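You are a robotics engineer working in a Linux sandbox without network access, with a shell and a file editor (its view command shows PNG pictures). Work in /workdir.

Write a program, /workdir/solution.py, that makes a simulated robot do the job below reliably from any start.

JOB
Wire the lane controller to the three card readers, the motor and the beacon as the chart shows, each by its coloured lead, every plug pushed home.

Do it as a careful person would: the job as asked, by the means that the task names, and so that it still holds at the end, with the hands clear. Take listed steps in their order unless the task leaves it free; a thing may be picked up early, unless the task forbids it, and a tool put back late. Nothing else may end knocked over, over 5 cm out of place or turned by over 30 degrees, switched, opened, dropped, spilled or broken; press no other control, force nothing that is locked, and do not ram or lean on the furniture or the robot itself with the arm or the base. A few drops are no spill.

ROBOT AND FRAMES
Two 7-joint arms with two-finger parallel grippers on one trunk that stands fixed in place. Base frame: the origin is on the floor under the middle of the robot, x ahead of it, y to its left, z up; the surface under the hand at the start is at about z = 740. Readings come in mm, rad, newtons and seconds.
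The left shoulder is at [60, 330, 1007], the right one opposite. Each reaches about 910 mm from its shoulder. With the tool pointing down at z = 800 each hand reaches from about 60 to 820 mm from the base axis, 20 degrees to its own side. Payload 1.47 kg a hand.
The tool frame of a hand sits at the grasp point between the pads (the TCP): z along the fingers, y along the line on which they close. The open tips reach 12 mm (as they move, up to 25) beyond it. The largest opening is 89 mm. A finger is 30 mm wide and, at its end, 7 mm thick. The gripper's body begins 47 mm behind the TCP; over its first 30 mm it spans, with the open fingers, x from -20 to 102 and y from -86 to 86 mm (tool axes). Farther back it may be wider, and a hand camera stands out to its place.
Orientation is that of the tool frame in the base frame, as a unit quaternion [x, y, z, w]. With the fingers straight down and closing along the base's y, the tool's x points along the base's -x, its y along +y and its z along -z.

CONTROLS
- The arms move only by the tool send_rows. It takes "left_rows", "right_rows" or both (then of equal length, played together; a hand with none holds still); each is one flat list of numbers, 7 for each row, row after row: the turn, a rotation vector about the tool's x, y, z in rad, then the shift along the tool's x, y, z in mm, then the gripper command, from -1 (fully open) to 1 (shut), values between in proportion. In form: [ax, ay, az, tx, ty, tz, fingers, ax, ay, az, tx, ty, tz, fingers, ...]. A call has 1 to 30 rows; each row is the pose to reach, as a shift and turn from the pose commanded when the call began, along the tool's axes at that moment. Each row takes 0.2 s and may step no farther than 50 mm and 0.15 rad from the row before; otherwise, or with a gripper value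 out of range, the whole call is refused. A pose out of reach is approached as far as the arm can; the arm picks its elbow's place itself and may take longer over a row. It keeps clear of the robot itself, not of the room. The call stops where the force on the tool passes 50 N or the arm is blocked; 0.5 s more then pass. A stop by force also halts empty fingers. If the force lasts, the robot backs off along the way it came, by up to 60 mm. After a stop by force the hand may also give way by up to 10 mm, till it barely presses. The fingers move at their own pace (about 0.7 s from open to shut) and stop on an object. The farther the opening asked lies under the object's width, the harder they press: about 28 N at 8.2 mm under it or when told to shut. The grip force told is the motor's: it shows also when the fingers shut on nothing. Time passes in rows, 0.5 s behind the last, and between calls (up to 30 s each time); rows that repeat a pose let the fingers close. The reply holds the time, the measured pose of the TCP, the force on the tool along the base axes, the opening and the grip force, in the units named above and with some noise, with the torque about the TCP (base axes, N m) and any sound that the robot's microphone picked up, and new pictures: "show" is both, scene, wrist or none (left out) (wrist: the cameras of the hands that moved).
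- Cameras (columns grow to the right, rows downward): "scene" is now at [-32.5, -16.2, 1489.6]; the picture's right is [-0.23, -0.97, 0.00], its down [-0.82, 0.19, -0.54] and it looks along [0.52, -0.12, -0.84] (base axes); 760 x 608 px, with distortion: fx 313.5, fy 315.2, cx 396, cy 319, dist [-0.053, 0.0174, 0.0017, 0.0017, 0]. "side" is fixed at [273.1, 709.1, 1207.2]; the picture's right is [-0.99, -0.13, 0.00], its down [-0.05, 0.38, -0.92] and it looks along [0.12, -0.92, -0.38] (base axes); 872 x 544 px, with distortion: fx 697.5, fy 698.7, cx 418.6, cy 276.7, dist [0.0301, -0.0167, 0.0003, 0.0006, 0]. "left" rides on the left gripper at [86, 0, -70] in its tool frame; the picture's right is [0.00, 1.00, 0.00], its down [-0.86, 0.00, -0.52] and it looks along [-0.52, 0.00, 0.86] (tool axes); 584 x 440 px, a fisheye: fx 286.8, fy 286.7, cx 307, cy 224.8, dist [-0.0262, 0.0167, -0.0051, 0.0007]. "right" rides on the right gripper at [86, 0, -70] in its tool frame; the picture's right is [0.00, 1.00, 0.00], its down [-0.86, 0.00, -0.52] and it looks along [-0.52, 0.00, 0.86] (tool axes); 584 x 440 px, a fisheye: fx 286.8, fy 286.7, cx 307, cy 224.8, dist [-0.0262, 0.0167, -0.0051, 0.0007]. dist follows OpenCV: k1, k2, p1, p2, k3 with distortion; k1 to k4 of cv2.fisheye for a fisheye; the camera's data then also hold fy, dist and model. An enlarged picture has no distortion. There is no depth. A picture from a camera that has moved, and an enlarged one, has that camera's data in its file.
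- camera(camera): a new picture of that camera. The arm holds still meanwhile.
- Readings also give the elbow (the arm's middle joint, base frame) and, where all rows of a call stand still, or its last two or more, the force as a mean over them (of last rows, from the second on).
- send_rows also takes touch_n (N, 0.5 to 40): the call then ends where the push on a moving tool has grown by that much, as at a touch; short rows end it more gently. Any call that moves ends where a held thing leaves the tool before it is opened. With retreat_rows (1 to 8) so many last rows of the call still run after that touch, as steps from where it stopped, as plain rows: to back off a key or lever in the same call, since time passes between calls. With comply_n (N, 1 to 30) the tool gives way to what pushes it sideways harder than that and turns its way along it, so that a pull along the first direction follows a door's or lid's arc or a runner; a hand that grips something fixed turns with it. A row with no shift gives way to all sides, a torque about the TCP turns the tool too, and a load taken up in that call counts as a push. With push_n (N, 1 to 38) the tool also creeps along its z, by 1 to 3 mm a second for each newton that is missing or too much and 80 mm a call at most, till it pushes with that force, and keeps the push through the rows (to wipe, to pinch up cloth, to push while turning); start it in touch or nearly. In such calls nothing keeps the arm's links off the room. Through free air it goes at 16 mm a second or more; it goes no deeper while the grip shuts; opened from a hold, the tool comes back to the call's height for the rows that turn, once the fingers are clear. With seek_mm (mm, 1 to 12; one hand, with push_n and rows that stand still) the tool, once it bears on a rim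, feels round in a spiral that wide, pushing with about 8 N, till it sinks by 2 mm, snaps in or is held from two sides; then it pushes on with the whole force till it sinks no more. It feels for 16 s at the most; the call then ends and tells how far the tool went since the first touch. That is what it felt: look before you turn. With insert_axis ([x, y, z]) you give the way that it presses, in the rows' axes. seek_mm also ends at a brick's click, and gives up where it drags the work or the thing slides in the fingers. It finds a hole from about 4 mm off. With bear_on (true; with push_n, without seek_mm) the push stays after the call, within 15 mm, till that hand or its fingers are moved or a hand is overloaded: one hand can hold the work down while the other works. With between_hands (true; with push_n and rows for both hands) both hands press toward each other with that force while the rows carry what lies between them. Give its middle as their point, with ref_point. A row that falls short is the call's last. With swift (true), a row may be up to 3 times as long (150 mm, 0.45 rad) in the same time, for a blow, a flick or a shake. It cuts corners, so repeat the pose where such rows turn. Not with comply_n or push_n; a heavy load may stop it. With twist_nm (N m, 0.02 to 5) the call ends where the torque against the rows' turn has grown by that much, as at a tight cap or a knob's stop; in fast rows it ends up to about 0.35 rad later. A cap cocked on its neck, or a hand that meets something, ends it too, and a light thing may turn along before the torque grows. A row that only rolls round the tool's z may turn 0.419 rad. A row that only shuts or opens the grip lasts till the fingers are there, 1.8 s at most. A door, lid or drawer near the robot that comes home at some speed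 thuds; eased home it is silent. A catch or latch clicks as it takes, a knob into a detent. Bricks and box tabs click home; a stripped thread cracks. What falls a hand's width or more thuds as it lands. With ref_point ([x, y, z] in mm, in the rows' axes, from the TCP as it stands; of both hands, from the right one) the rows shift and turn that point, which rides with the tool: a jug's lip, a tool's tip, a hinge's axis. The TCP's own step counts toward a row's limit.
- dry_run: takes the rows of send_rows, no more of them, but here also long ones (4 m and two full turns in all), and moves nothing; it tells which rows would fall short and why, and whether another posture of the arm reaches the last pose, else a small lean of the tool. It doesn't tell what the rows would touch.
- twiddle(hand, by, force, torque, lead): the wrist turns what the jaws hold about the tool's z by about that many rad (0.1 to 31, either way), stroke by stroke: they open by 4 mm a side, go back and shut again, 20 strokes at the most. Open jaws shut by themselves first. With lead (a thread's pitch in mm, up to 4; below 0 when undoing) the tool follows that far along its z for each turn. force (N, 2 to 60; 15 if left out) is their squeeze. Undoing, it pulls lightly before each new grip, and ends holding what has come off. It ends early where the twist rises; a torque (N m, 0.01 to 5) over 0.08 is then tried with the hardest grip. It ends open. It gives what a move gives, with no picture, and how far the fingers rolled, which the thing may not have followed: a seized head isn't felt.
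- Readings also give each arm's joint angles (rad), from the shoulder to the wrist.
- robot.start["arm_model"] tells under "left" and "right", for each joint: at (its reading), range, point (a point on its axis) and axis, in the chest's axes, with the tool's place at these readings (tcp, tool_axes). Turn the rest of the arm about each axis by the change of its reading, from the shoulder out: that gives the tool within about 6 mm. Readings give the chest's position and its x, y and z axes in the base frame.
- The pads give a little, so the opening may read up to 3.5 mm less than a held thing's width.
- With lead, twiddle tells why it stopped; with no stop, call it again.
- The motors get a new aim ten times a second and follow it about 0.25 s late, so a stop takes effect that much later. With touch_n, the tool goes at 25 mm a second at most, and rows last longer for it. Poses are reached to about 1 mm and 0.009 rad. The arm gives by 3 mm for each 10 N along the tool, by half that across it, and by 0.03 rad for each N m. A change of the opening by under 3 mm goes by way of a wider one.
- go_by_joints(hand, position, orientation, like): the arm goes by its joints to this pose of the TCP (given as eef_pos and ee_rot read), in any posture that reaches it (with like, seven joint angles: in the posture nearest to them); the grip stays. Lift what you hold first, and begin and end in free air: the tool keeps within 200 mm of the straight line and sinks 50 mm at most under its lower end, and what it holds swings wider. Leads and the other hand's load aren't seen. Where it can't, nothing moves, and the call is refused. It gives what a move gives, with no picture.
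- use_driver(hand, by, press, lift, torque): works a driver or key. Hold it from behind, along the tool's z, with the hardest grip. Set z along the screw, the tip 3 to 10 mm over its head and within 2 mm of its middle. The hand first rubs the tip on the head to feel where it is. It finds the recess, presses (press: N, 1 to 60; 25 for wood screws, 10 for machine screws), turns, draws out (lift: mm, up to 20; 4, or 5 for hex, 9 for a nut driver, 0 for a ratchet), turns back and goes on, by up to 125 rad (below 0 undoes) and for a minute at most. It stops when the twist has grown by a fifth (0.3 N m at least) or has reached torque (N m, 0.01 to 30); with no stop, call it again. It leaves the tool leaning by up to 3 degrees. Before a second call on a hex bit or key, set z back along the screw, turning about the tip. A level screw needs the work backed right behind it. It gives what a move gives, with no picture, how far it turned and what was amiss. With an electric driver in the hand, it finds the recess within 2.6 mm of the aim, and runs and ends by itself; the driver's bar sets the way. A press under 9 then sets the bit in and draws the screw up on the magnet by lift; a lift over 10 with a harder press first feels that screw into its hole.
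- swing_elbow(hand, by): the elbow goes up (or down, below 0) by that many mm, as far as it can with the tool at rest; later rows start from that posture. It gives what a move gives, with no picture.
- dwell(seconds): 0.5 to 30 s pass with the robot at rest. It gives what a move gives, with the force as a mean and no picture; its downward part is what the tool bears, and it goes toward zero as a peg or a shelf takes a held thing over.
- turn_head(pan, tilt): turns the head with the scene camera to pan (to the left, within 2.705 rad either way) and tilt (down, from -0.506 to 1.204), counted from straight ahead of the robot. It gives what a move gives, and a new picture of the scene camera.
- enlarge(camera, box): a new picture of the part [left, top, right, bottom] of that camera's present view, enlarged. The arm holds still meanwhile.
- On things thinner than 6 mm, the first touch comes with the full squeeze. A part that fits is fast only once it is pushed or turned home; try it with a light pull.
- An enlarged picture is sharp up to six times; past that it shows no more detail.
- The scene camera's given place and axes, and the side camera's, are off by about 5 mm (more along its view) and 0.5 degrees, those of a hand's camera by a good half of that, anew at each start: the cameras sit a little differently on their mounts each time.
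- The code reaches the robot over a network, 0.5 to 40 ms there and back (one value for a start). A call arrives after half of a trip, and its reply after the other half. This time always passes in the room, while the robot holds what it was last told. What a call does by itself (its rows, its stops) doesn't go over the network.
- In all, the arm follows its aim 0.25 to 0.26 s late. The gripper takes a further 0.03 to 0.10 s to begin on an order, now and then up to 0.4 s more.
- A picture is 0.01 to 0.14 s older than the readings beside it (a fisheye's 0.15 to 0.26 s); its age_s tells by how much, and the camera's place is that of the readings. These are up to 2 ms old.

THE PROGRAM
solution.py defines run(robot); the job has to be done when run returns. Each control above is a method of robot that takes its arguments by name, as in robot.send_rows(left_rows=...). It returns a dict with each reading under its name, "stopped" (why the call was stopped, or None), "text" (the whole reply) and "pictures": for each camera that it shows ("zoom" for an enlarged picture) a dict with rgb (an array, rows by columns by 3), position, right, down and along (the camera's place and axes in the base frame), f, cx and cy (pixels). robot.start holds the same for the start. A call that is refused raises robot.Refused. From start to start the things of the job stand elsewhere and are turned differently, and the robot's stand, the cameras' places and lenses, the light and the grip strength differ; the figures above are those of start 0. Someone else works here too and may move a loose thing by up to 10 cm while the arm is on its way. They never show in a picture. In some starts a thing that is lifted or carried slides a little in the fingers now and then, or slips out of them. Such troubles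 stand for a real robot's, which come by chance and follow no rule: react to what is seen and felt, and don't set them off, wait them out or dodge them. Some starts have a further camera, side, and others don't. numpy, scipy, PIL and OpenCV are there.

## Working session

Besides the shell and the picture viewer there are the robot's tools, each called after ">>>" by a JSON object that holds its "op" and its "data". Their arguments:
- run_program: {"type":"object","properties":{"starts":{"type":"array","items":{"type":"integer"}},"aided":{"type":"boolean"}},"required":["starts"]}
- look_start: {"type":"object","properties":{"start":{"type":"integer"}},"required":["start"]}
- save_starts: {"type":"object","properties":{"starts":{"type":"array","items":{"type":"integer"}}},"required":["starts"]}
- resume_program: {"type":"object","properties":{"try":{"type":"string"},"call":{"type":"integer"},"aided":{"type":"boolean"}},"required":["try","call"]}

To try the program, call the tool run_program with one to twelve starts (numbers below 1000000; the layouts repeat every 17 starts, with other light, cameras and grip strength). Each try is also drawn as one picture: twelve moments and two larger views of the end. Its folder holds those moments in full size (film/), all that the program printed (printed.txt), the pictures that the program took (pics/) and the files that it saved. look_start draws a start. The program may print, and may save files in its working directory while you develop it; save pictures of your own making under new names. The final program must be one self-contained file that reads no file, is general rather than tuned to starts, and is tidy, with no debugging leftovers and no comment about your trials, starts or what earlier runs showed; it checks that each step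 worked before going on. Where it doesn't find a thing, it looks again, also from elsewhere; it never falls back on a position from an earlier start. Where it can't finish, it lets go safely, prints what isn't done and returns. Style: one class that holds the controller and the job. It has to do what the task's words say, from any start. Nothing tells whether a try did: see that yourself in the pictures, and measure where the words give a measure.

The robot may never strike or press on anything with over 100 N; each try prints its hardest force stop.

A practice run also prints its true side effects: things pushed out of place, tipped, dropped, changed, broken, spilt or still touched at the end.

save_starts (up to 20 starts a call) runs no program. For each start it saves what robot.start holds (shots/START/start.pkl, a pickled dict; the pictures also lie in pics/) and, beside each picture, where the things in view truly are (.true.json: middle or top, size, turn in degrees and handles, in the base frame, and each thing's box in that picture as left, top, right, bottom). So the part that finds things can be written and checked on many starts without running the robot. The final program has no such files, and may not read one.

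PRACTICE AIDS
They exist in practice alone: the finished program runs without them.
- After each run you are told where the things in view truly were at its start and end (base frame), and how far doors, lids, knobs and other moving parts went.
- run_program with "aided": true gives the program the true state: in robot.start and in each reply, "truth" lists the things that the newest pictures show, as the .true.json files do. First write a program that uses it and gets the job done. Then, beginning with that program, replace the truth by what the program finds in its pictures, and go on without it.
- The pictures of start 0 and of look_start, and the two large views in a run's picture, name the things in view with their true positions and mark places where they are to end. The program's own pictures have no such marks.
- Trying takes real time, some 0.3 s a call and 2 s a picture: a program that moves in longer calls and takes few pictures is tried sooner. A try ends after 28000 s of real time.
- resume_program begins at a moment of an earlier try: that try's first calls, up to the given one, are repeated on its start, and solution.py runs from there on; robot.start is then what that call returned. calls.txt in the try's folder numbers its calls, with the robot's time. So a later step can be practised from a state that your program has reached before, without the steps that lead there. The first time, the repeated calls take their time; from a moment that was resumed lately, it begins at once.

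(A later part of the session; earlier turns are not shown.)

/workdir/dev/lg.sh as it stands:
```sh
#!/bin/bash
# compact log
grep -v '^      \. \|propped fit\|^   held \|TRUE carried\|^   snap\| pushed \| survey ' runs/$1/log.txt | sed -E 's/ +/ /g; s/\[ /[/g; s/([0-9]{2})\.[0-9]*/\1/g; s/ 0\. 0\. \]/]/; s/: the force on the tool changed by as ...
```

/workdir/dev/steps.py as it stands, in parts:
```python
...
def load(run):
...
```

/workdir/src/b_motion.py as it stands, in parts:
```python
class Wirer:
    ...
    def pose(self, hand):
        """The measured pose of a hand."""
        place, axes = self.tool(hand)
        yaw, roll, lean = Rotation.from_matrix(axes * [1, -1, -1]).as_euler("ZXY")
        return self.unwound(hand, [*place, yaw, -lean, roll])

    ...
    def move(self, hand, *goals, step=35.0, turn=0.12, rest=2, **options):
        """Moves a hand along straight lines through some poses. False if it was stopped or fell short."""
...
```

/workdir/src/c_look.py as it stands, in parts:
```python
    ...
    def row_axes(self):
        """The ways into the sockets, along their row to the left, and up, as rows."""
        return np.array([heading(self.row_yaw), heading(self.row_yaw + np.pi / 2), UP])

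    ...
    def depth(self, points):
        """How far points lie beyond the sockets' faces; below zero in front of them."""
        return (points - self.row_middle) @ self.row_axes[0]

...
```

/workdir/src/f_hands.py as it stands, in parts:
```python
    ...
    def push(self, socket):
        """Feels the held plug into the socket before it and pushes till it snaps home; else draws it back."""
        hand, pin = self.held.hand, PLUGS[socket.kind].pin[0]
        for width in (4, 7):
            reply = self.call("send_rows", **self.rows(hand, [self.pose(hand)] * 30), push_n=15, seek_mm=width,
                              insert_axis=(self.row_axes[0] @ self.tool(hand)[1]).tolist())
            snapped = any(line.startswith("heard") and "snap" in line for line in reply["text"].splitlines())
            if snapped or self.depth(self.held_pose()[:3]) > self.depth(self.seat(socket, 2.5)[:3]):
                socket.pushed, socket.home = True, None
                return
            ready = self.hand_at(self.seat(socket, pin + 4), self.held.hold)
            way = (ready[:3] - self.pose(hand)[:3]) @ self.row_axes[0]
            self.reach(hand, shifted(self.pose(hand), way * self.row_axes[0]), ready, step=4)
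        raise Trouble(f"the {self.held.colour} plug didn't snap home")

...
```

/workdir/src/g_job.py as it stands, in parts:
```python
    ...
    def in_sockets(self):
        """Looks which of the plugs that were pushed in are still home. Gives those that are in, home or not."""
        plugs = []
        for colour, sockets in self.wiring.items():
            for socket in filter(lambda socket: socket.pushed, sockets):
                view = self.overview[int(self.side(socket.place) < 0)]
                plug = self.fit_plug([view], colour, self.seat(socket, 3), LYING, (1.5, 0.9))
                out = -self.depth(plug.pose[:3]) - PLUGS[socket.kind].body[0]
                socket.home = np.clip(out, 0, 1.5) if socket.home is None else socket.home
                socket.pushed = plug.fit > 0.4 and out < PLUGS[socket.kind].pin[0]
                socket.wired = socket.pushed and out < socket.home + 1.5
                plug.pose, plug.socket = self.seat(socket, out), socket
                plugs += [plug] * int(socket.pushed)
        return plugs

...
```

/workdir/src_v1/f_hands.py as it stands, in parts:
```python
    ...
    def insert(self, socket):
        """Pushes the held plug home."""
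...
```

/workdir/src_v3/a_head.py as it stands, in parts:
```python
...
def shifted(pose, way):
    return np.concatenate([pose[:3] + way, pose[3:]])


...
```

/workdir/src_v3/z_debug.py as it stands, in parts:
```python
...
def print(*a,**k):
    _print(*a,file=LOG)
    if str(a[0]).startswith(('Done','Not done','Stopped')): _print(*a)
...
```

View /workdir/v/t.png

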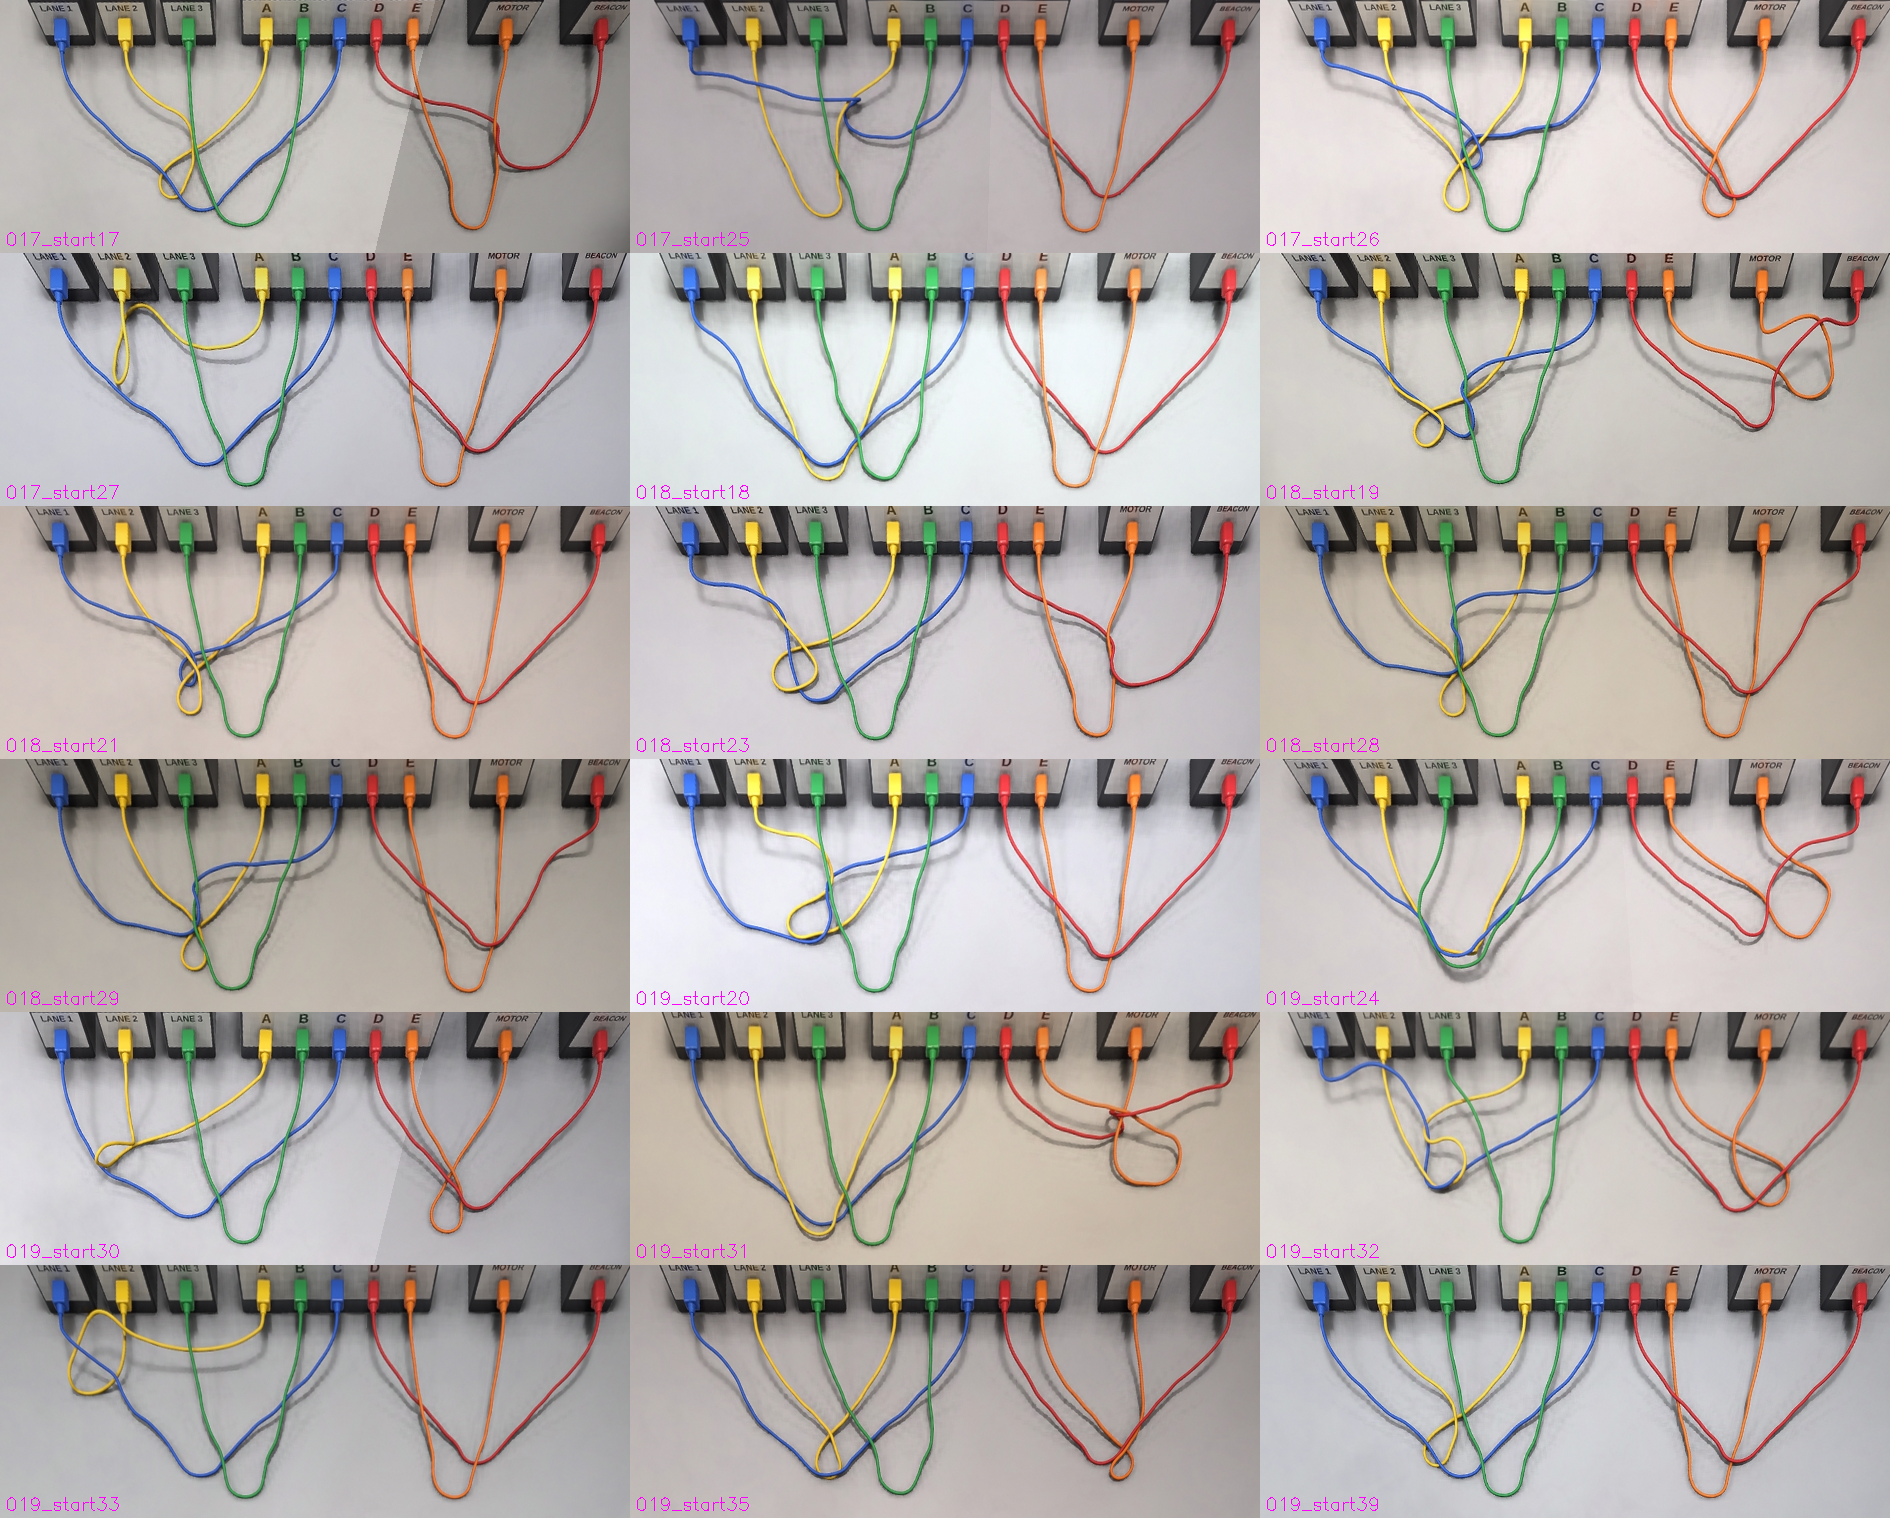

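```bash
cd /workdir && python3 -c "
import json;T=json.load(open('shots/0/pics/000_scene.true.json'));print([t for t in T['things'] if 'plug' in t['name']][:2])"; dev/lg.sh 019_start39 | grep WIRE; grep -A12 '^#18[6-9] ' runs/019_start39/moves.txt | cut -c1-130,175-700 | head -24; grep -h 'snap\|pushed' runs/019_start39/log.txt
```

```text
[{'name': 'yellow plug', 'centre': [472.0, -81.0, 747.0], 'size': [16.0, 14.0, 51.0], 'yaw': -177.0, 'tilt': 90, 'foot_top_z': [740.0, 754.0], 'box': [368, 306, 385, 314]}, {'name': 'yellow plug', 'centre': [512.0, -79.0, 747.0], 'size': [16.0, 14.0, 51.0], 'yaw': -177.0, 'tilt': 90, 'foot_top_z': [740.0, 754.0], 'box': [364, 295, 382, 303]}]
#52 WIRE orange [542 -267 747 80] fit 0.88 -> 8 right 0.26
#72 WIRE orange [521 -218 747 35] fit 0.88 -> 7 right 0.26
#92 WIRE yellow [538 -38 747 295] fit 0.91 -> 1 left 0.26
#128 WIRE yellow [528 16 747 307] fit 0.91 -> 3 left 0.26
#148 WIRE blue [427 40 747 260] fit 0.92 fl -> 0 left 0.1
#170 WIRE blue [401 110 747 281] fit 0.92 fl -> 5 left 0.1
#194 WIRE red [363 -110 747 82] fit 0.96 -> 9 right 0.26
#215 WIRE red [325 -107 747 98] fit 0.96 -> 6 right 0.26
#236 WIRE green [350 31 747 280] fit 0.91 -> 2 left 0.26
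#257 WIRE green [311 23 747 264] fit 0.87 -> 4 right 0.26
#186 t361.5 send_rows left 30 [588.2 -69.8 804.    0.1   5.6  -0. ] [3.081, -1.314, -1.785, 1.321, -1.358, 1.4, 1.227] w 16.2 27.8ch, approached as far as the arm can: row 6, 7, 8, 9, 10, 11, 12, 13, 14, 15, 16, 17, 18, 19, 20, 21, 22, 23, 24, 25, 26, 27, 28, 29, 30 (row 6: joint 1 at its end (1 is at the shoulder); short by 0.0 mm and 0.0 rad)', "left joints allow a turn about the tool's z of: [4.189, -1.745]"]
   goal [576.7 -69.8 804.    0.1   5.6  -0. ] [576.7 -70.1 804.2   0.1   5.8   0. ]
#187 t363.3 send_rows left 6 [578.7 -70.  805.1  -0.1   6.1   0. ] [3.042, -1.447, -1.606, 1.372, -1.545, 1.529, 1.271] w 16.2 27.turn about the tool's z of: [4.189, -1.745]"]
#188 t376.6 send_rows left 30 [594.  -67.8 805.   -0.6   4.8  -3.8] [3.018, -1.466, -1.599, 1.34, -1.517, 1.475, 1.21] w 16.2 27.7, approached as far as the arm can: row 6, 7, 8, 10, 11, 12, 13, 14, 15, 16, 22, 23, 24, 30 (row 6: joint 1 at its end (1 is at the shoulder); short by 0.0 mm and 0.0 rad)', "left joints allow a turn about the tool's z of: [4.189, -1.745]", 'the left tool went since the first touch: [5.6, 2.1, 0.3]', 'heard: snap', 'stopped in row 30 (left hand): it sank and bears again, or is held from two sides; the commanded pose is now the measured one']
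   goal [594.  -67.8 805.   -0.6   4.8  -3.8]
#189 t378.1 send_rows left 4 [594.  -67.8 805.   -0.7   4.8  -3.8] [3.018, -1.466, -1.599, 1.34, -1.518, 1.475, 1.208] w 23.8 0.0 urn about the tool's z of: [4.189, -1.745]"]
   goal [591.1 -65.5 839.8  -0.7   4.8  -3.8]
#190 t379.2 send_rows left 3 [590.2 -64.8 839.9  -0.7   5.   -3.8] [3.005, -1.414, -1.566, 1.353, -1.475, 1.518, 1.21] w 23.8 0.0 n about the tool's z of: [4.189, -1.92]"]
   goal [590.2 -64.8 869.9  -0.7   5.   -3.8] [566.1 -46.9 905.   -0.7   5.   -3.8]
#191 t380.3 send_rows left 3 [567.7 -46.1 903.4  -0.6   5.   -3.8] [2.923, -1.335, -1.466, 1.452, -1.407, 1.611, 1.248] w 23.8 0.0urn about the tool's z of: [4.189, -1.745]"]
#192 t384.8 go_by_joints left 0 [ 300.   459.7 1019.4   -0.1    0.2    0. ] [-0.478, -0.724, -0.014, 2.505, -0.007, 1.36, -0.489] 
#195 t389.6 go_by_joints right 0 [ 321.7 -231.1  904.7   82.6   14.8   -0.1] [-0.588, -0.902, 0.716, 2.793, 0.855, 1.248, -1.878] 
   goal [ 349.2 -220.4  831.7   82.5   14.9    0. ]
#196 t391.3 send_rows right 6 [ 348.4 -219.4  831.5   82.6   14.8   -0. ] [-0.693, -0.593, 0.993, 2.8, 1.021, 0.897, -1.957] w 24. a turn about the tool's z of: [5.236, -1.222]"]
   goal [ 362.7 -121.1  831.7   82.6   14.9    0. ]
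#198 t393.4 send_rows right 6 [ 363.3 -121.6  833.1   82.6   15.3    0.2] [-0.707, -0.506, 1.257, 2.646, 1.072, 0.808, -1.723] w 2llow a turn about the tool's z of: [4.887, -1.571]"]
   goal [ 362.6 -121.4  833.1   82.7   14.9    0. ] [ 362.6 -121.4  791.7   82.7   14.9    0. ]
#200 t395.2 send_rows right 5 [ 362.3 -120.6  791.9   82.7   14.8   -0. ] [-0.92, -0.361, 1.541, 2.656, 1.126, 0.609, -1.778] w 24low a turn about the tool's z of: [4.887, -1.396]"]
   snap stopped in row 15  ['h: [6.9, 0.1, 0.8]']
   #66 t111 pushed [-0.   0.5  0.5 -0.1  2.   0. ]
   snap stopped in row 15  [': [7.0, -0.1, 0.6]']
   #86 t147 pushed [-0.1  0.4 -0.   0.1  1.5  0. ]
   snap stopped in row 30  [': [5.6, -0.5, 0.5]']
   #107 t196 pushed [ 0.8 -0.1  0.1  0.4  1.3  0. ]
   snap stopped in row 19  [': [6.1, -0.3, 1.0]']
   #142 t260 pushed [0.3 0.2 0.6 0.  2.3 0. ]
   snap stopped in row 15  [': [9.1, -0.1, 0.8]']
   #164 t306 pushed [0.7 0.3 0.3 0.1 2.  0. ]
   !#188 send_rows stopped in row 30 (left hand): it sank and bears again, or is held from two sides; the commanded pose is now the measured one ['left hand out of reach, approached as far as the arm can: row 6, 7, 8, 10, 11, 12, 13, 14, 15, 16, 22, 23, 24, 30 (row 6: joint 1 at its end (1 is at the shoulder); short by 0.0 mm and 0.0 rad)', 'heard: snap'] [([1.3, -0.7, 0.0], 16.2)] ['the left tool went since the first touch: [5.6, 2.1, 0.3]']
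   #188 t377 pushed [-0.1  0.7  0.7 -0.7  0.9  0. ]
   snap stopped in row 14  [': [7.3, -0.2, 1.0]']
   #209 t426 pushed [ 0.1  0.8  0.1 -0.   1.8  0. ]
   snap stopped in row 30  [': [6.1, -0.9, 0.7]']
   #230 t473 pushed [ 0.4  0.  -0.2  0.2  1.6  0. ]
   snap stopped in row 30  ['h: [7.1, 0.1, 1.4]']
   #251 t518 pushed [ 0.6  0.6  0.7 -0.   3.1  0. ]
   snap stopped in row 18  ['h: [6.7, 0.7, 1.1]']
   #272 t562 pushed [ 0.2  0.8  0.4 -0.4  2.3  0. ]
```

```bash
cd /workdir && sed -n '62,68p' runs/019_start39/calls.txt; cp solution.py /tmp/sol_debug.py; cat > solution.py <<'EOF'
import numpy as np
from scipy.spatial.transform import Rotation
def run(robot):
    r=robot.start; h='right'
    def step(r,dx,fing=1.0,n=3,**k):
        A=Rotation.from_quat(r[h+'_ee_rot']).as_matrix()
        row=[0,0,0,*(np.array([dx,0,0])@A),fing]
        r=robot.send_rows(right_rows=row*n,**k)
        print('%.2f'%dx,r[h+'_eef_pos'],r[h+'_force'],[l for l in r['text'].split('\n') if l.startswith(('heard','stopped'))])
        return r
    r=step(r,0)
    for dx in [0.5]*3+[-0.5]*12+[0.5]*12+[-0.5]*3: r=step(r,dx)
EOF
```

```text
62 103.0 s send_rows
63 103.0 s enlarge
64 106.0 s send_rows
65 107.1 s send_rows
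66 110.6 s send_rows
67 112.1 s send_rows
68 113.4 s send_rows
```

>>> {"op": "resume_program", "data": {"try": "019_start39", "call": 66}}

```text
start 39: the program ran to its end; ended at 145 s after 31 calls; force stops 0; side effects: wire orange b is still touched; picture: runs/020_start39/film.png
truly, at the start (base frame, mm): yellow lead middle [499.0, 94.0, 743.0]; yellow plug middle [539.0, -40.0, 747.0], turned -154.0 degrees; yellow plug middle [575.0, -21.0, 747.0], turned -156.0 degrees; green lead middle [309.0, 163.0, 743.0]; green plug middle [311.0, 24.0, 747.0], turned -171.0 degrees; green plug middle [351.0, 30.0, 747.0], turned -171.0 degrees; blue lead middle [456.0, 191.0, 744.0]; blue plug middle [397.0, 47.0, 747.0], turned 165.0 degrees; blue plug middle [433.0, 36.0, 747.0], turned 171.0 degrees; red lead middle [327.0, -243.0, 743.0]; red plug middle [324.0, -106.0, 747.0], turned -7.0 degrees; red plug middle [364.0, -111.0, 747.0], turned -7.0 degrees; orange lead middle [502.0, -398.0, 743.0]; orange plug middle [502.0, -261.0, 747.0], turned -8.0 degrees; orange plug middle [542.0, -267.0, 747.0], turned -8.0 degrees
truly, at the end (base frame, mm): yellow lead middle [499.0, 94.0, 743.0]; yellow plug middle [539.0, -40.0, 747.0], turned -154.0 degrees; yellow plug middle [575.0, -21.0, 747.0], turned -156.0 degrees; green lead middle [309.0, 163.0, 743.0]; green plug middle [311.0, 24.0, 747.0], turned -171.0 degrees; green plug middle [351.0, 30.0, 747.0], turned -171.0 degrees; blue lead middle [456.0, 191.0, 744.0]; blue plug middle [397.0, 47.0, 747.0], turned 165.0 degrees; blue plug middle [433.0, 36.0, 747.0], turned 171.0 degrees; red lead middle [327.0, -243.0, 743.0]; red plug middle [324.0, -106.0, 747.0],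 turned -7.0 degrees; red plug middle [364.0, -111.0, 747.0], turned -7.0 degrees; orange lead middle [459.0, -323.0, 752.0]; orange plug middle [523.0, -217.0, 747.0], turned -55.0 degrees; orange plug middle [600.0, -280.0, 781.0], turned -90.0 degrees
0.00 [591.0, -279.6, 804.6] [-0.9, -0.5, 0.4] []
0.50 [591.1, -279.6, 804.7] [-2.5, 0.1, 0.9] []
0.50 [591.1, -279.6, 804.7] [-1.9, -0.8, 1.1] []
0.50 [591.1, -279.6, 804.7] [-5.4, -0.5, 1.3] []
-0.50 [591.1, -279.6, 804.7] [-4.1, 0.0, 1.6] []
-0.50 [591.1, -279.6, 804.6] [-3.9, 0.7, 2.8] []
-0.50 [591.0, -279.6, 804.6] [-0.7, 0.7, 0.4] []
-0.50 [591.0, -279.6, 804.6] [-0.6, -0.7, -0.1] []
-0.50 [591.0, -279.6, 804.6] [0.0, 0.2, 0.0] []
-0.50 [591.0, -279.6, 804.6] [3.2, 0.1, -1.8] []
-0.50 [590.9, -279.6, 804.5] [4.6, 0.6, -1.7] []
-0.50 [590.9, -279.6, 804.5] [4.8, 0.0, -2.0] []
-0.50 [590.9, -279.6, 804.5] [4.9, 0.0, -1.6] []
-0.50 [590.9, -279.6, 804.5] [7.5, 0.4, -2.7] []
-0.50 [590.5, -279.7, 804.2] [6.9, 0.3, -3.2] []
-0.50 [590.5, -279.7, 804.2] [5.9, 0.5, -2.8] []
0.50 [590.5, -279.7, 804.2] [5.5, -0.2, -3.7] []
0.50 [590.5, -279.7, 804.2] [6.5, -0.7, -3.1] []
0.50 [590.5, -279.7, 804.2] [3.9, 0.6, -0.5] []
0.50 [590.6, -279.7, 804.3] [5.2, 0.2, -1.5] []
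0.50 [590.5, -279.7, 804.3] [3.2, -0.4, 2.1] []
0.50 [590.6, -279.7, 804.3] [3.8, -0.2, -0.6] []
0.50 [590.6, -279.7, 804.3] [1.3, 0.0, 3.0] []
0.50 [590.7, -279.7, 804.4] [-2.9, 0.1, 1.6] []
0.50 [590.7, -279.7, 804.4] [-3.1, 0.3, 0.9] []
0.50 [590.7, -279.7, 804.4] [-1.8, 0.3, 0.8] []
0.50 [590.7, -279.7, 804.5] [-4.0, 0.1, 2.5] []
0.50 [591.0, -279.6, 804.4] [-7.0, -0.7, 5.3] []
-0.50 [591.0, -279.6, 804.4] [-5.4, -0.4, 2.9] []
-0.50 [590.9, -279.7, 804.3] [-3.2, -1.3, 1.8] []
-0.50 [590.9, -279.7, 804.3] [-4.3, -1.4, 3.8] []
```

```bash
cd /workdir && sed -i 's/for dx in .*: r=step/for dx in [-2]*2+[-0.6]*10+[2]*3+[0.5]*14: r=step/' solution.py && tail -2 solution.py
```

```text
    r=step(r,0)
    for dx in [-2]*2+[-0.6]*10+[2]*3+[0.5]*14: r=step(r,dx)
```

>>> {"op": "resume_program", "data": {"try": "019_start39", "call": 66}}

```text
start 39: the program ran to its end; ended at 144 s after 30 calls; force stops 0; side effects: wire orange b is still touched; picture: runs/021_start39/film.png
truly, at the start (base frame, mm): yellow lead middle [499.0, 94.0, 743.0]; yellow plug middle [539.0, -40.0, 747.0], turned -154.0 degrees; yellow plug middle [575.0, -21.0, 747.0], turned -156.0 degrees; green lead middle [309.0, 163.0, 743.0]; green plug middle [311.0, 24.0, 747.0], turned -171.0 degrees; green plug middle [351.0, 30.0, 747.0], turned -171.0 degrees; blue lead middle [456.0, 191.0, 744.0]; blue plug middle [397.0, 47.0, 747.0], turned 165.0 degrees; blue plug middle [433.0, 36.0, 747.0], turned 171.0 degrees; red lead middle [327.0, -243.0, 743.0]; red plug middle [324.0, -106.0, 747.0], turned -7.0 degrees; red plug middle [364.0, -111.0, 747.0], turned -7.0 degrees; orange lead middle [502.0, -398.0, 743.0]; orange plug middle [502.0, -261.0, 747.0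], turned -8.0 degrees; orange plug middle [542.0, -267.0, 747.0], turned -8.0 degrees
truly, at the end (base frame, mm): yellow lead middle [499.0, 94.0, 743.0]; yellow plug middle [539.0, -40.0, 747.0], turned -154.0 degrees; yellow plug middle [575.0, -21.0, 747.0], turned -156.0 degrees; green lead middle [309.0, 163.0, 743.0]; green plug middle [311.0, 24.0, 747.0], turned -171.0 degrees; green plug middle [351.0, 30.0, 747.0], turned -171.0 degrees; blue lead middle [456.0, 191.0, 744.0]; blue plug middle [397.0, 47.0, 747.0], turned 165.0 degrees; blue plug middle [433.0, 36.0, 747.0], turned 171.0 degrees; red lead middle [327.0, -243.0, 743.0]; red plug middle [324.0, -106.0, 747.0], turned -7.0 degrees; red plug middle [364.0, -111.0, 747.0], turned -7.0 degrees; orange lead middle [459.0, -322.0, 752.0]; orange plug middle [524.0, -216.0, 747.0], turned -55.0 degrees; orange plug middle [601.0, -280.0, 781.0], turned -90.0 degrees
0.00 [591.0, -279.6, 804.6] [-0.9, -0.5, 0.4] []
-2.00 [591.0, -279.6, 804.6] [2.8, 0.3, -1.4] []
-2.00 [590.9, -279.6, 804.5] [7.3, 0.3, -3.8] []
-0.60 [590.1, -279.9, 804.3] [8.5, 0.3, -3.5] []
-0.60 [590.1, -279.9, 804.3] [8.3, -0.7, -3.8] []
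-0.60 [590.0, -279.9, 804.2] [8.0, -0.6, -3.2] []
-0.60 [588.3, -279.9, 804.5] [7.8, 1.2, -3.3] []
-0.60 [588.2, -279.8, 804.4] [8.2, 0.2, -3.8] []
-0.60 [588.2, -279.8, 804.4] [8.1, -0.7, -2.3] []
-0.60 [584.2, -279.8, 804.7] [1.2, 0.1, -0.1] []
-0.60 [582.8, -279.7, 804.7] [0.0, 0.2, 3.4] ['heard: pop']
-0.60 [582.1, -279.6, 804.6] [0.5, 0.3, 2.2] []
-0.60 [580.8, -279.7, 803.2] [-0.8, -0.1, 0.0] []
2.00 [582.8, -279.8, 804.5] [-1.2, 0.3, 2.3] []
2.00 [583.7, -279.8, 804.7] [-3.5, -0.7, 1.9] []
2.00 [585.4, -279.7, 804.5] [-5.7, 0.6, 3.9] []
0.50 [585.5, -279.7, 804.6] [-4.8, -0.6, 1.6] []
0.50 [585.7, -279.6, 804.5] [-6.3, -1.1, 3.7] []
0.50 [586.3, -279.7, 804.7] [-8.2, -0.6, 4.9] []
0.50 [586.6, -279.6, 804.7] [-9.1, 0.0, 4.8] []
0.50 [586.6, -279.7, 804.7] [-9.2, -0.4, 4.8] []
0.50 [587.1, -279.8, 804.8] [-9.7, -0.9, 4.9] []
0.50 [587.3, -279.8, 804.8] [-10.5, -0.2, 5.2] []
0.50 [587.3, -279.8, 804.8] [-10.7, -0.8, 6.7] []
0.50 [589.1, -279.7, 804.6] [-7.4, 0.2, 4.1] []
0.50 [589.1, -279.7, 804.6] [-9.1, -1.2, 3.5] []
0.50 [590.1, -279.4, 804.6] [-7.6, 0.0, 5.4] ['heard: snap']
0.50 [590.1, -279.4, 804.6] [-8.2, -1.2, 4.9] []
0.50 [591.1, -279.6, 804.5] [-9.0, -1.4, 3.6] []
0.50 [591.1, -279.6, 804.5] [-8.4, -1.5, 4.3] []
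```

```bash
cd /workdir && cp /tmp/sol_debug.py solution.py && cat > dev/outs.py <<'EOF'
import sys; sys.path.insert(0,'dev')
from steps import *
for run in sys.argv[1:]:
    T={}
    for k,w,pp in load(run):
        for p in w.plugs:
            if p.socket: T.setdefault((p.colour[0],[id(s) for s in w.sockets].index(id(p.socket))),[]).append(-w.depth(p.pose[:3])-14)
    print(run,' '.join('%s%d %.1f(%+.1f%+.1f)'%(*key,v[0],min(v)-v[0],max(v)-v[0]) for key,v in sorted(T.items(),key=lambda kv:kv[0][1])))
EOF
python3 dev/outs.py $(ls runs | grep '^01[789]' | grep -v start22)
```

```text
017_start17 b0 -0.2(-0.0+0.0) y1 -1.3(+0.0+0.5) g2 -0.9(+0.0+0.2) y3 -1.7(-0.0+0.1) g4 -1.2(+0.0+0.0) b5 -1.4(-0.1+0.1) r6 -0.9(+0.0+0.8) o7 -0.9(-0.2+0.0) o8 -0.8(+0.0+0.5) r9 0.1(+0.0+0.6)
017_start25 b0 -0.2(+0.0+0.2) y1 -0.9(-0.0+0.3) g2 -1.0(+0.0+0.1) y3 -1.3(+0.0+0.4) g4 -0.6(+0.0+0.0) b5 -0.6(-0.1+0.2) r6 -0.0(+0.0+0.1) o7 -0.3(-0.0+0.1) o8 -0.0(+0.0+0.2) r9 0.3(+0.0+0.1)
017_start26 b0 -0.0(+0.0+0.2) y1 -0.1(-0.1+0.2) g2 -0.2(+0.0+0.3) y3 -0.4(-0.0+0.9) g4 -0.1(+0.0+0.0) b5 -0.1(-0.1+0.1) r6 0.3(+0.0+0.1) o7 0.1(-0.1+0.2) o8 -0.0(+0.0+1.7) r9 0.4(+0.0+0.1)
017_start27 b0 -0.5(+0.0+0.4) y1 -1.2(+0.0+1.3) g2 -0.9(+0.0+0.1) y3 -1.5(+0.0+0.1) g4 -1.0(+0.0+0.0) b5 -0.8(+0.0+0.1) r6 -0.6(-0.0+0.2) o7 -1.4(-0.3+0.1) o8 -0.2(-0.3+0.1) r9 -0.8(+0.0+0.4)
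018_start18 b0 -0.9(+0.0+0.7) y1 -1.3(+0.0+0.9) g2 -0.2(-0.1+0.2) y3 -0.3(+0.0+1.1) g4 0.5(-0.1+0.1) b5 0.7(-0.1+0.7) r6 0.7(-0.3+0.3) o7 -0.1(+0.0+0.1) o8 -0.4(+0.0+0.0) r9 -0.5(+0.0+0.6)
018_start19 b0 -1.4(+0.0+0.2) y1 -1.8(+0.0+0.8) g2 -1.3(+0.0+0.2) y3 -2.0(-0.0+0.2) g4 -1.7(+0.0+0.0) b5 -1.4(+0.0+0.2) r6 -0.7(+0.0+0.1) o7 -0.6(-0.1+0.5) o8 0.0(-0.2+0.1) r9 -0.9(+0.0+0.1)
018_start21 b0 -0.1(-0.1+0.0) y1 -1.0(-0.1+0.5) g2 -0.5(+0.0+0.0) y3 -1.2(+0.0+1.7) g4 -0.5(+0.0+0.0) b5 -0.3(+0.0+0.1) r6 0.5(-0.0+0.3) o7 0.6(-0.1+0.0) o8 0.2(-0.0+0.1) r9 -0.6(+0.0+0.3)
018_start23 b0 -0.6(-0.0+0.1) y1 -0.6(-0.3+0.0) g2 -0.0(-0.0+0.0) y3 -1.0(+0.0+0.7) g4 0.6(+0.0+0.0) b5 0.2(-0.1+0.1) r6 0.3(+0.0+0.7) o7 -0.9(-0.0+0.3) o8 -1.0(+0.0+0.3) r9 -0.6(+0.0+0.5)
018_start28 b0 -0.7(-0.0+0.3) y1 -1.4(-0.1+0.6) g2 -0.8(+0.0+0.4) y3 -1.1(+0.0+0.6) g4 -0.6(-0.2+0.0) b5 -0.6(+0.0+0.5) r6 -0.1(+0.0+0.0) o7 0.4(-0.2+0.4) o8 0.2(-0.1+0.3) r9 0.0(-0.0+0.0)
018_start29 b0 -0.4(+0.0+0.4) y1 -0.8(+0.0+0.7) g2 -0.1(+0.0+0.2) y3 -0.6(+0.0+0.3) g4 0.0(+0.0+0.0) b5 1.1(-0.1+0.1) r6 1.0(-0.1+0.0) o7 0.5(+0.0+0.8) o8 0.2(-0.2+0.4) r9 -0.6(+0.0+0.2)
019_start20 b0 -0.6(+0.0+0.5) y1 -1.0(+0.0+0.7) g2 -0.3(+0.0+0.2) y3 -0.9(-0.1+0.3) g4 -0.5(+0.0+0.0) b5 0.3(+0.0+0.8) r6 0.7(-0.1+0.0) o7 -0.1(-0.2+0.4) o8 -0.4(-0.1+0.9) r9 -0.5(+0.0+0.4)
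019_start24 b0 -0.3(+0.0+0.4) y1 -0.8(-0.1+0.1) g2 -0.6(+0.0+0.1) y3 -0.8(+0.0+0.5) g4 -0.4(+0.0+0.0) b5 -0.3(-0.1+0.2) r6 0.5(-0.2+0.0) o7 -0.2(+0.0+0.7) o8 -0.0(+0.0+0.3) r9 -0.5(+0.0+0.3)
019_start30 b0 -0.7(+0.0+0.3) y1 -0.8(+0.0+0.3) g2 -0.4(+0.0+0.2) y3 -0.4(-0.2+0.5) g4 -0.4(+0.0+0.0) b5 -0.5(-0.0+0.2) r6 -0.1(+0.0+0.1) o7 -0.2(-0.0+0.1) o8 -0.5(+0.0+0.6) r9 -0.3(-0.1+0.1)
019_start31 b0 0.7(+0.0+0.2) y1 -0.6(-0.2+0.5) g2 -0.2(+0.0+0.3) y3 -1.3(-0.0+1.4) g4 -0.2(+0.0+0.0) b5 -0.1(-0.0+0.0) r6 0.5(-0.0+0.0) o7 -0.2(-0.4+1.0) o8 -0.3(+0.0+0.7) r9 -0.1(+0.0+0.2)
019_start32 b0 1.9(+0.0+0.2) y1 -0.6(-0.1+0.4) g2 -1.9(+0.0+0.2) y3 -3.3(+0.0+0.7) g4 -2.4(+0.0+0.0) b5 -1.4(-0.1+0.0) r6 -0.1(-0.1+0.0) o7 0.1(-0.3+0.0) o8 0.6(+0.0+0.9) r9 1.5(+0.0+0.2)
019_start33 b0 -0.3(+0.0+0.3) y1 -0.7(-0.1+0.2) g2 -0.9(+0.0+0.2) y3 -0.9(+0.0+1.2) g4 -0.2(+0.0+0.0) b5 -0.2(-0.0+0.1) r6 0.8(-0.1+0.2) o7 -0.4(-0.1+0.0) o8 -0.3(-0.2+0.0) r9 -1.5(+0.0+0.8)
019_start35 b0 -0.3(+0.0+0.8) y1 -0.9(+0.0+0.3) g2 0.2(-0.1+0.0) y3 -1.6(+0.0+0.4) g4 -1.1(+0.0+0.0) b5 -0.3(+0.0+0.4) r6 0.3(-0.2+0.0) o7 -0.2(+0.0+0.7) o8 -0.6(+0.0+2.4) r9 -0.2(+0.0+0.3)
019_start39 b0 -0.9(+0.0+0.3) y1 -0.9(-0.1+0.3) g2 -0.9(+0.0+0.3) y3 -0.6(+0.0+0.3) g4 -0.4(+0.0+0.0) b5 0.6(-0.0+0.1) r6 0.2(+0.0+0.1) o7 -0.1(-0.3+0.0) o8 -0.6(+0.0+0.4) r9 -0.5(+0.0+0.2)
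```

```bash
cd /workdir && python3 - <<'EOF'
def sub(p,old,new):
    s=open(p).read(); assert s.count(old)==1,(p,old); open(p,'w').write(s.replace(old,new))
sub('src/g_job.py','''                socket.home = np.clip(out, 0, 1.5) if socket.home is None else socket.home
''','''                socket.home = min(out, 1.5) if socket.home is None else socket.home
''')
sub('src/g_job.py','''out < socket.home + 1.5''','''out < socket.home + 1.0''')
sub('src/f_hands.py','''                socket.pushed, socket.home = True, None
''','''                socket.pushed, socket.home = True, None
                self.move(hand, *[shifted(self.pose(hand), 4 * self.row_axes[0])] * 3, self.pose(hand))
''')
EOF
./build.sh z_final; awk 'length>120{print FILENAME":"FNR": "length}' src/[a-g]_*.py; python3 -m pyflakes solution.py 2>&1 | head; wc solution.py; grep -n "setbacks_at\|standing\|flanks" src/[a-g]*.py | cut -c1-140
```

```text
src/b_motion.py:95: 122
src/e_plugs.py:64: 125
src/e_plugs.py:85: 127
src/f_hands.py:129: 127
src/f_hands.py:159: 122
src/g_job.py:46: 126
src/g_job.py:53: 121
src/g_job.py:66: 128
src/g_job.py:70: 121
src/g_job.py:74: 124
src/g_job.py:78: 124
src/g_job.py:80: 126
src/g_job.py:89: 129
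src/g_job.py:90: 131
src/g_job.py:94: 122
src/g_job.py:135: 128
src/g_job.py:161: 126
src/g_job.py:182: 122
python3.13: No module named pyflakes
 1142  7328 63374 solution.py
src/b_motion.py:24:        self.standing = []
src/e_plugs.py:115:        """Notes whether a lead covers a plug, and how much flanks it, left and right, where the fingers come down."""
src/e_plugs.py:121:        flanks = [(side * across > 6) & (along < 12) for side in (1, -1)]
src/e_plugs.py:123:                        or min((own[flank & (np.abs(across) < 21)] > 0.5).sum() for flank in flanks) > 12)
src/e_plugs.py:124:        plug.flanks = np.array([((own + other)[flank] > 0.5).sum() for flank in flanks])
src/e_plugs.py:125:        plug.flanked = plug.flanks.max() > 6
src/f_hands.py:105:        aside = ((WORK_OPENING - broad) / 2 - 2.2) * (plug.flanks[1] - plug.flanks[0]) / (plug.flanks.sum() + 6)
src/f_hands.py:112:            self.standing.append(plug.pose)
src/f_hands.py:124:        self.reach(self.held.hand, *way, step=12, turn=0.1, touch_n=5 + 2 * min(self.setbacks_at(self.held.origin), 3))
src/g_job.py:57:    def setbacks_at(self, place, radius=12):
src/g_job.py:89:        options = [Record(cost=4 * (index + slack[index]) + 150 * self.setbacks_at(course[index], 25) + 100 * (lean + abs(sk
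src/g_job.py:120:        rolls = (-1) ** len(self.standing) * np.array([0.95, -0.95]) if plug.standing else [0]
src/g_job.py:175:                plug.standing = any(apart(plug.pose, pose) < 12 for pose in self.standing)
src/g_job.py:176:                wiring = None if plug.standing else self.plan_wiring(plug, mate)
```

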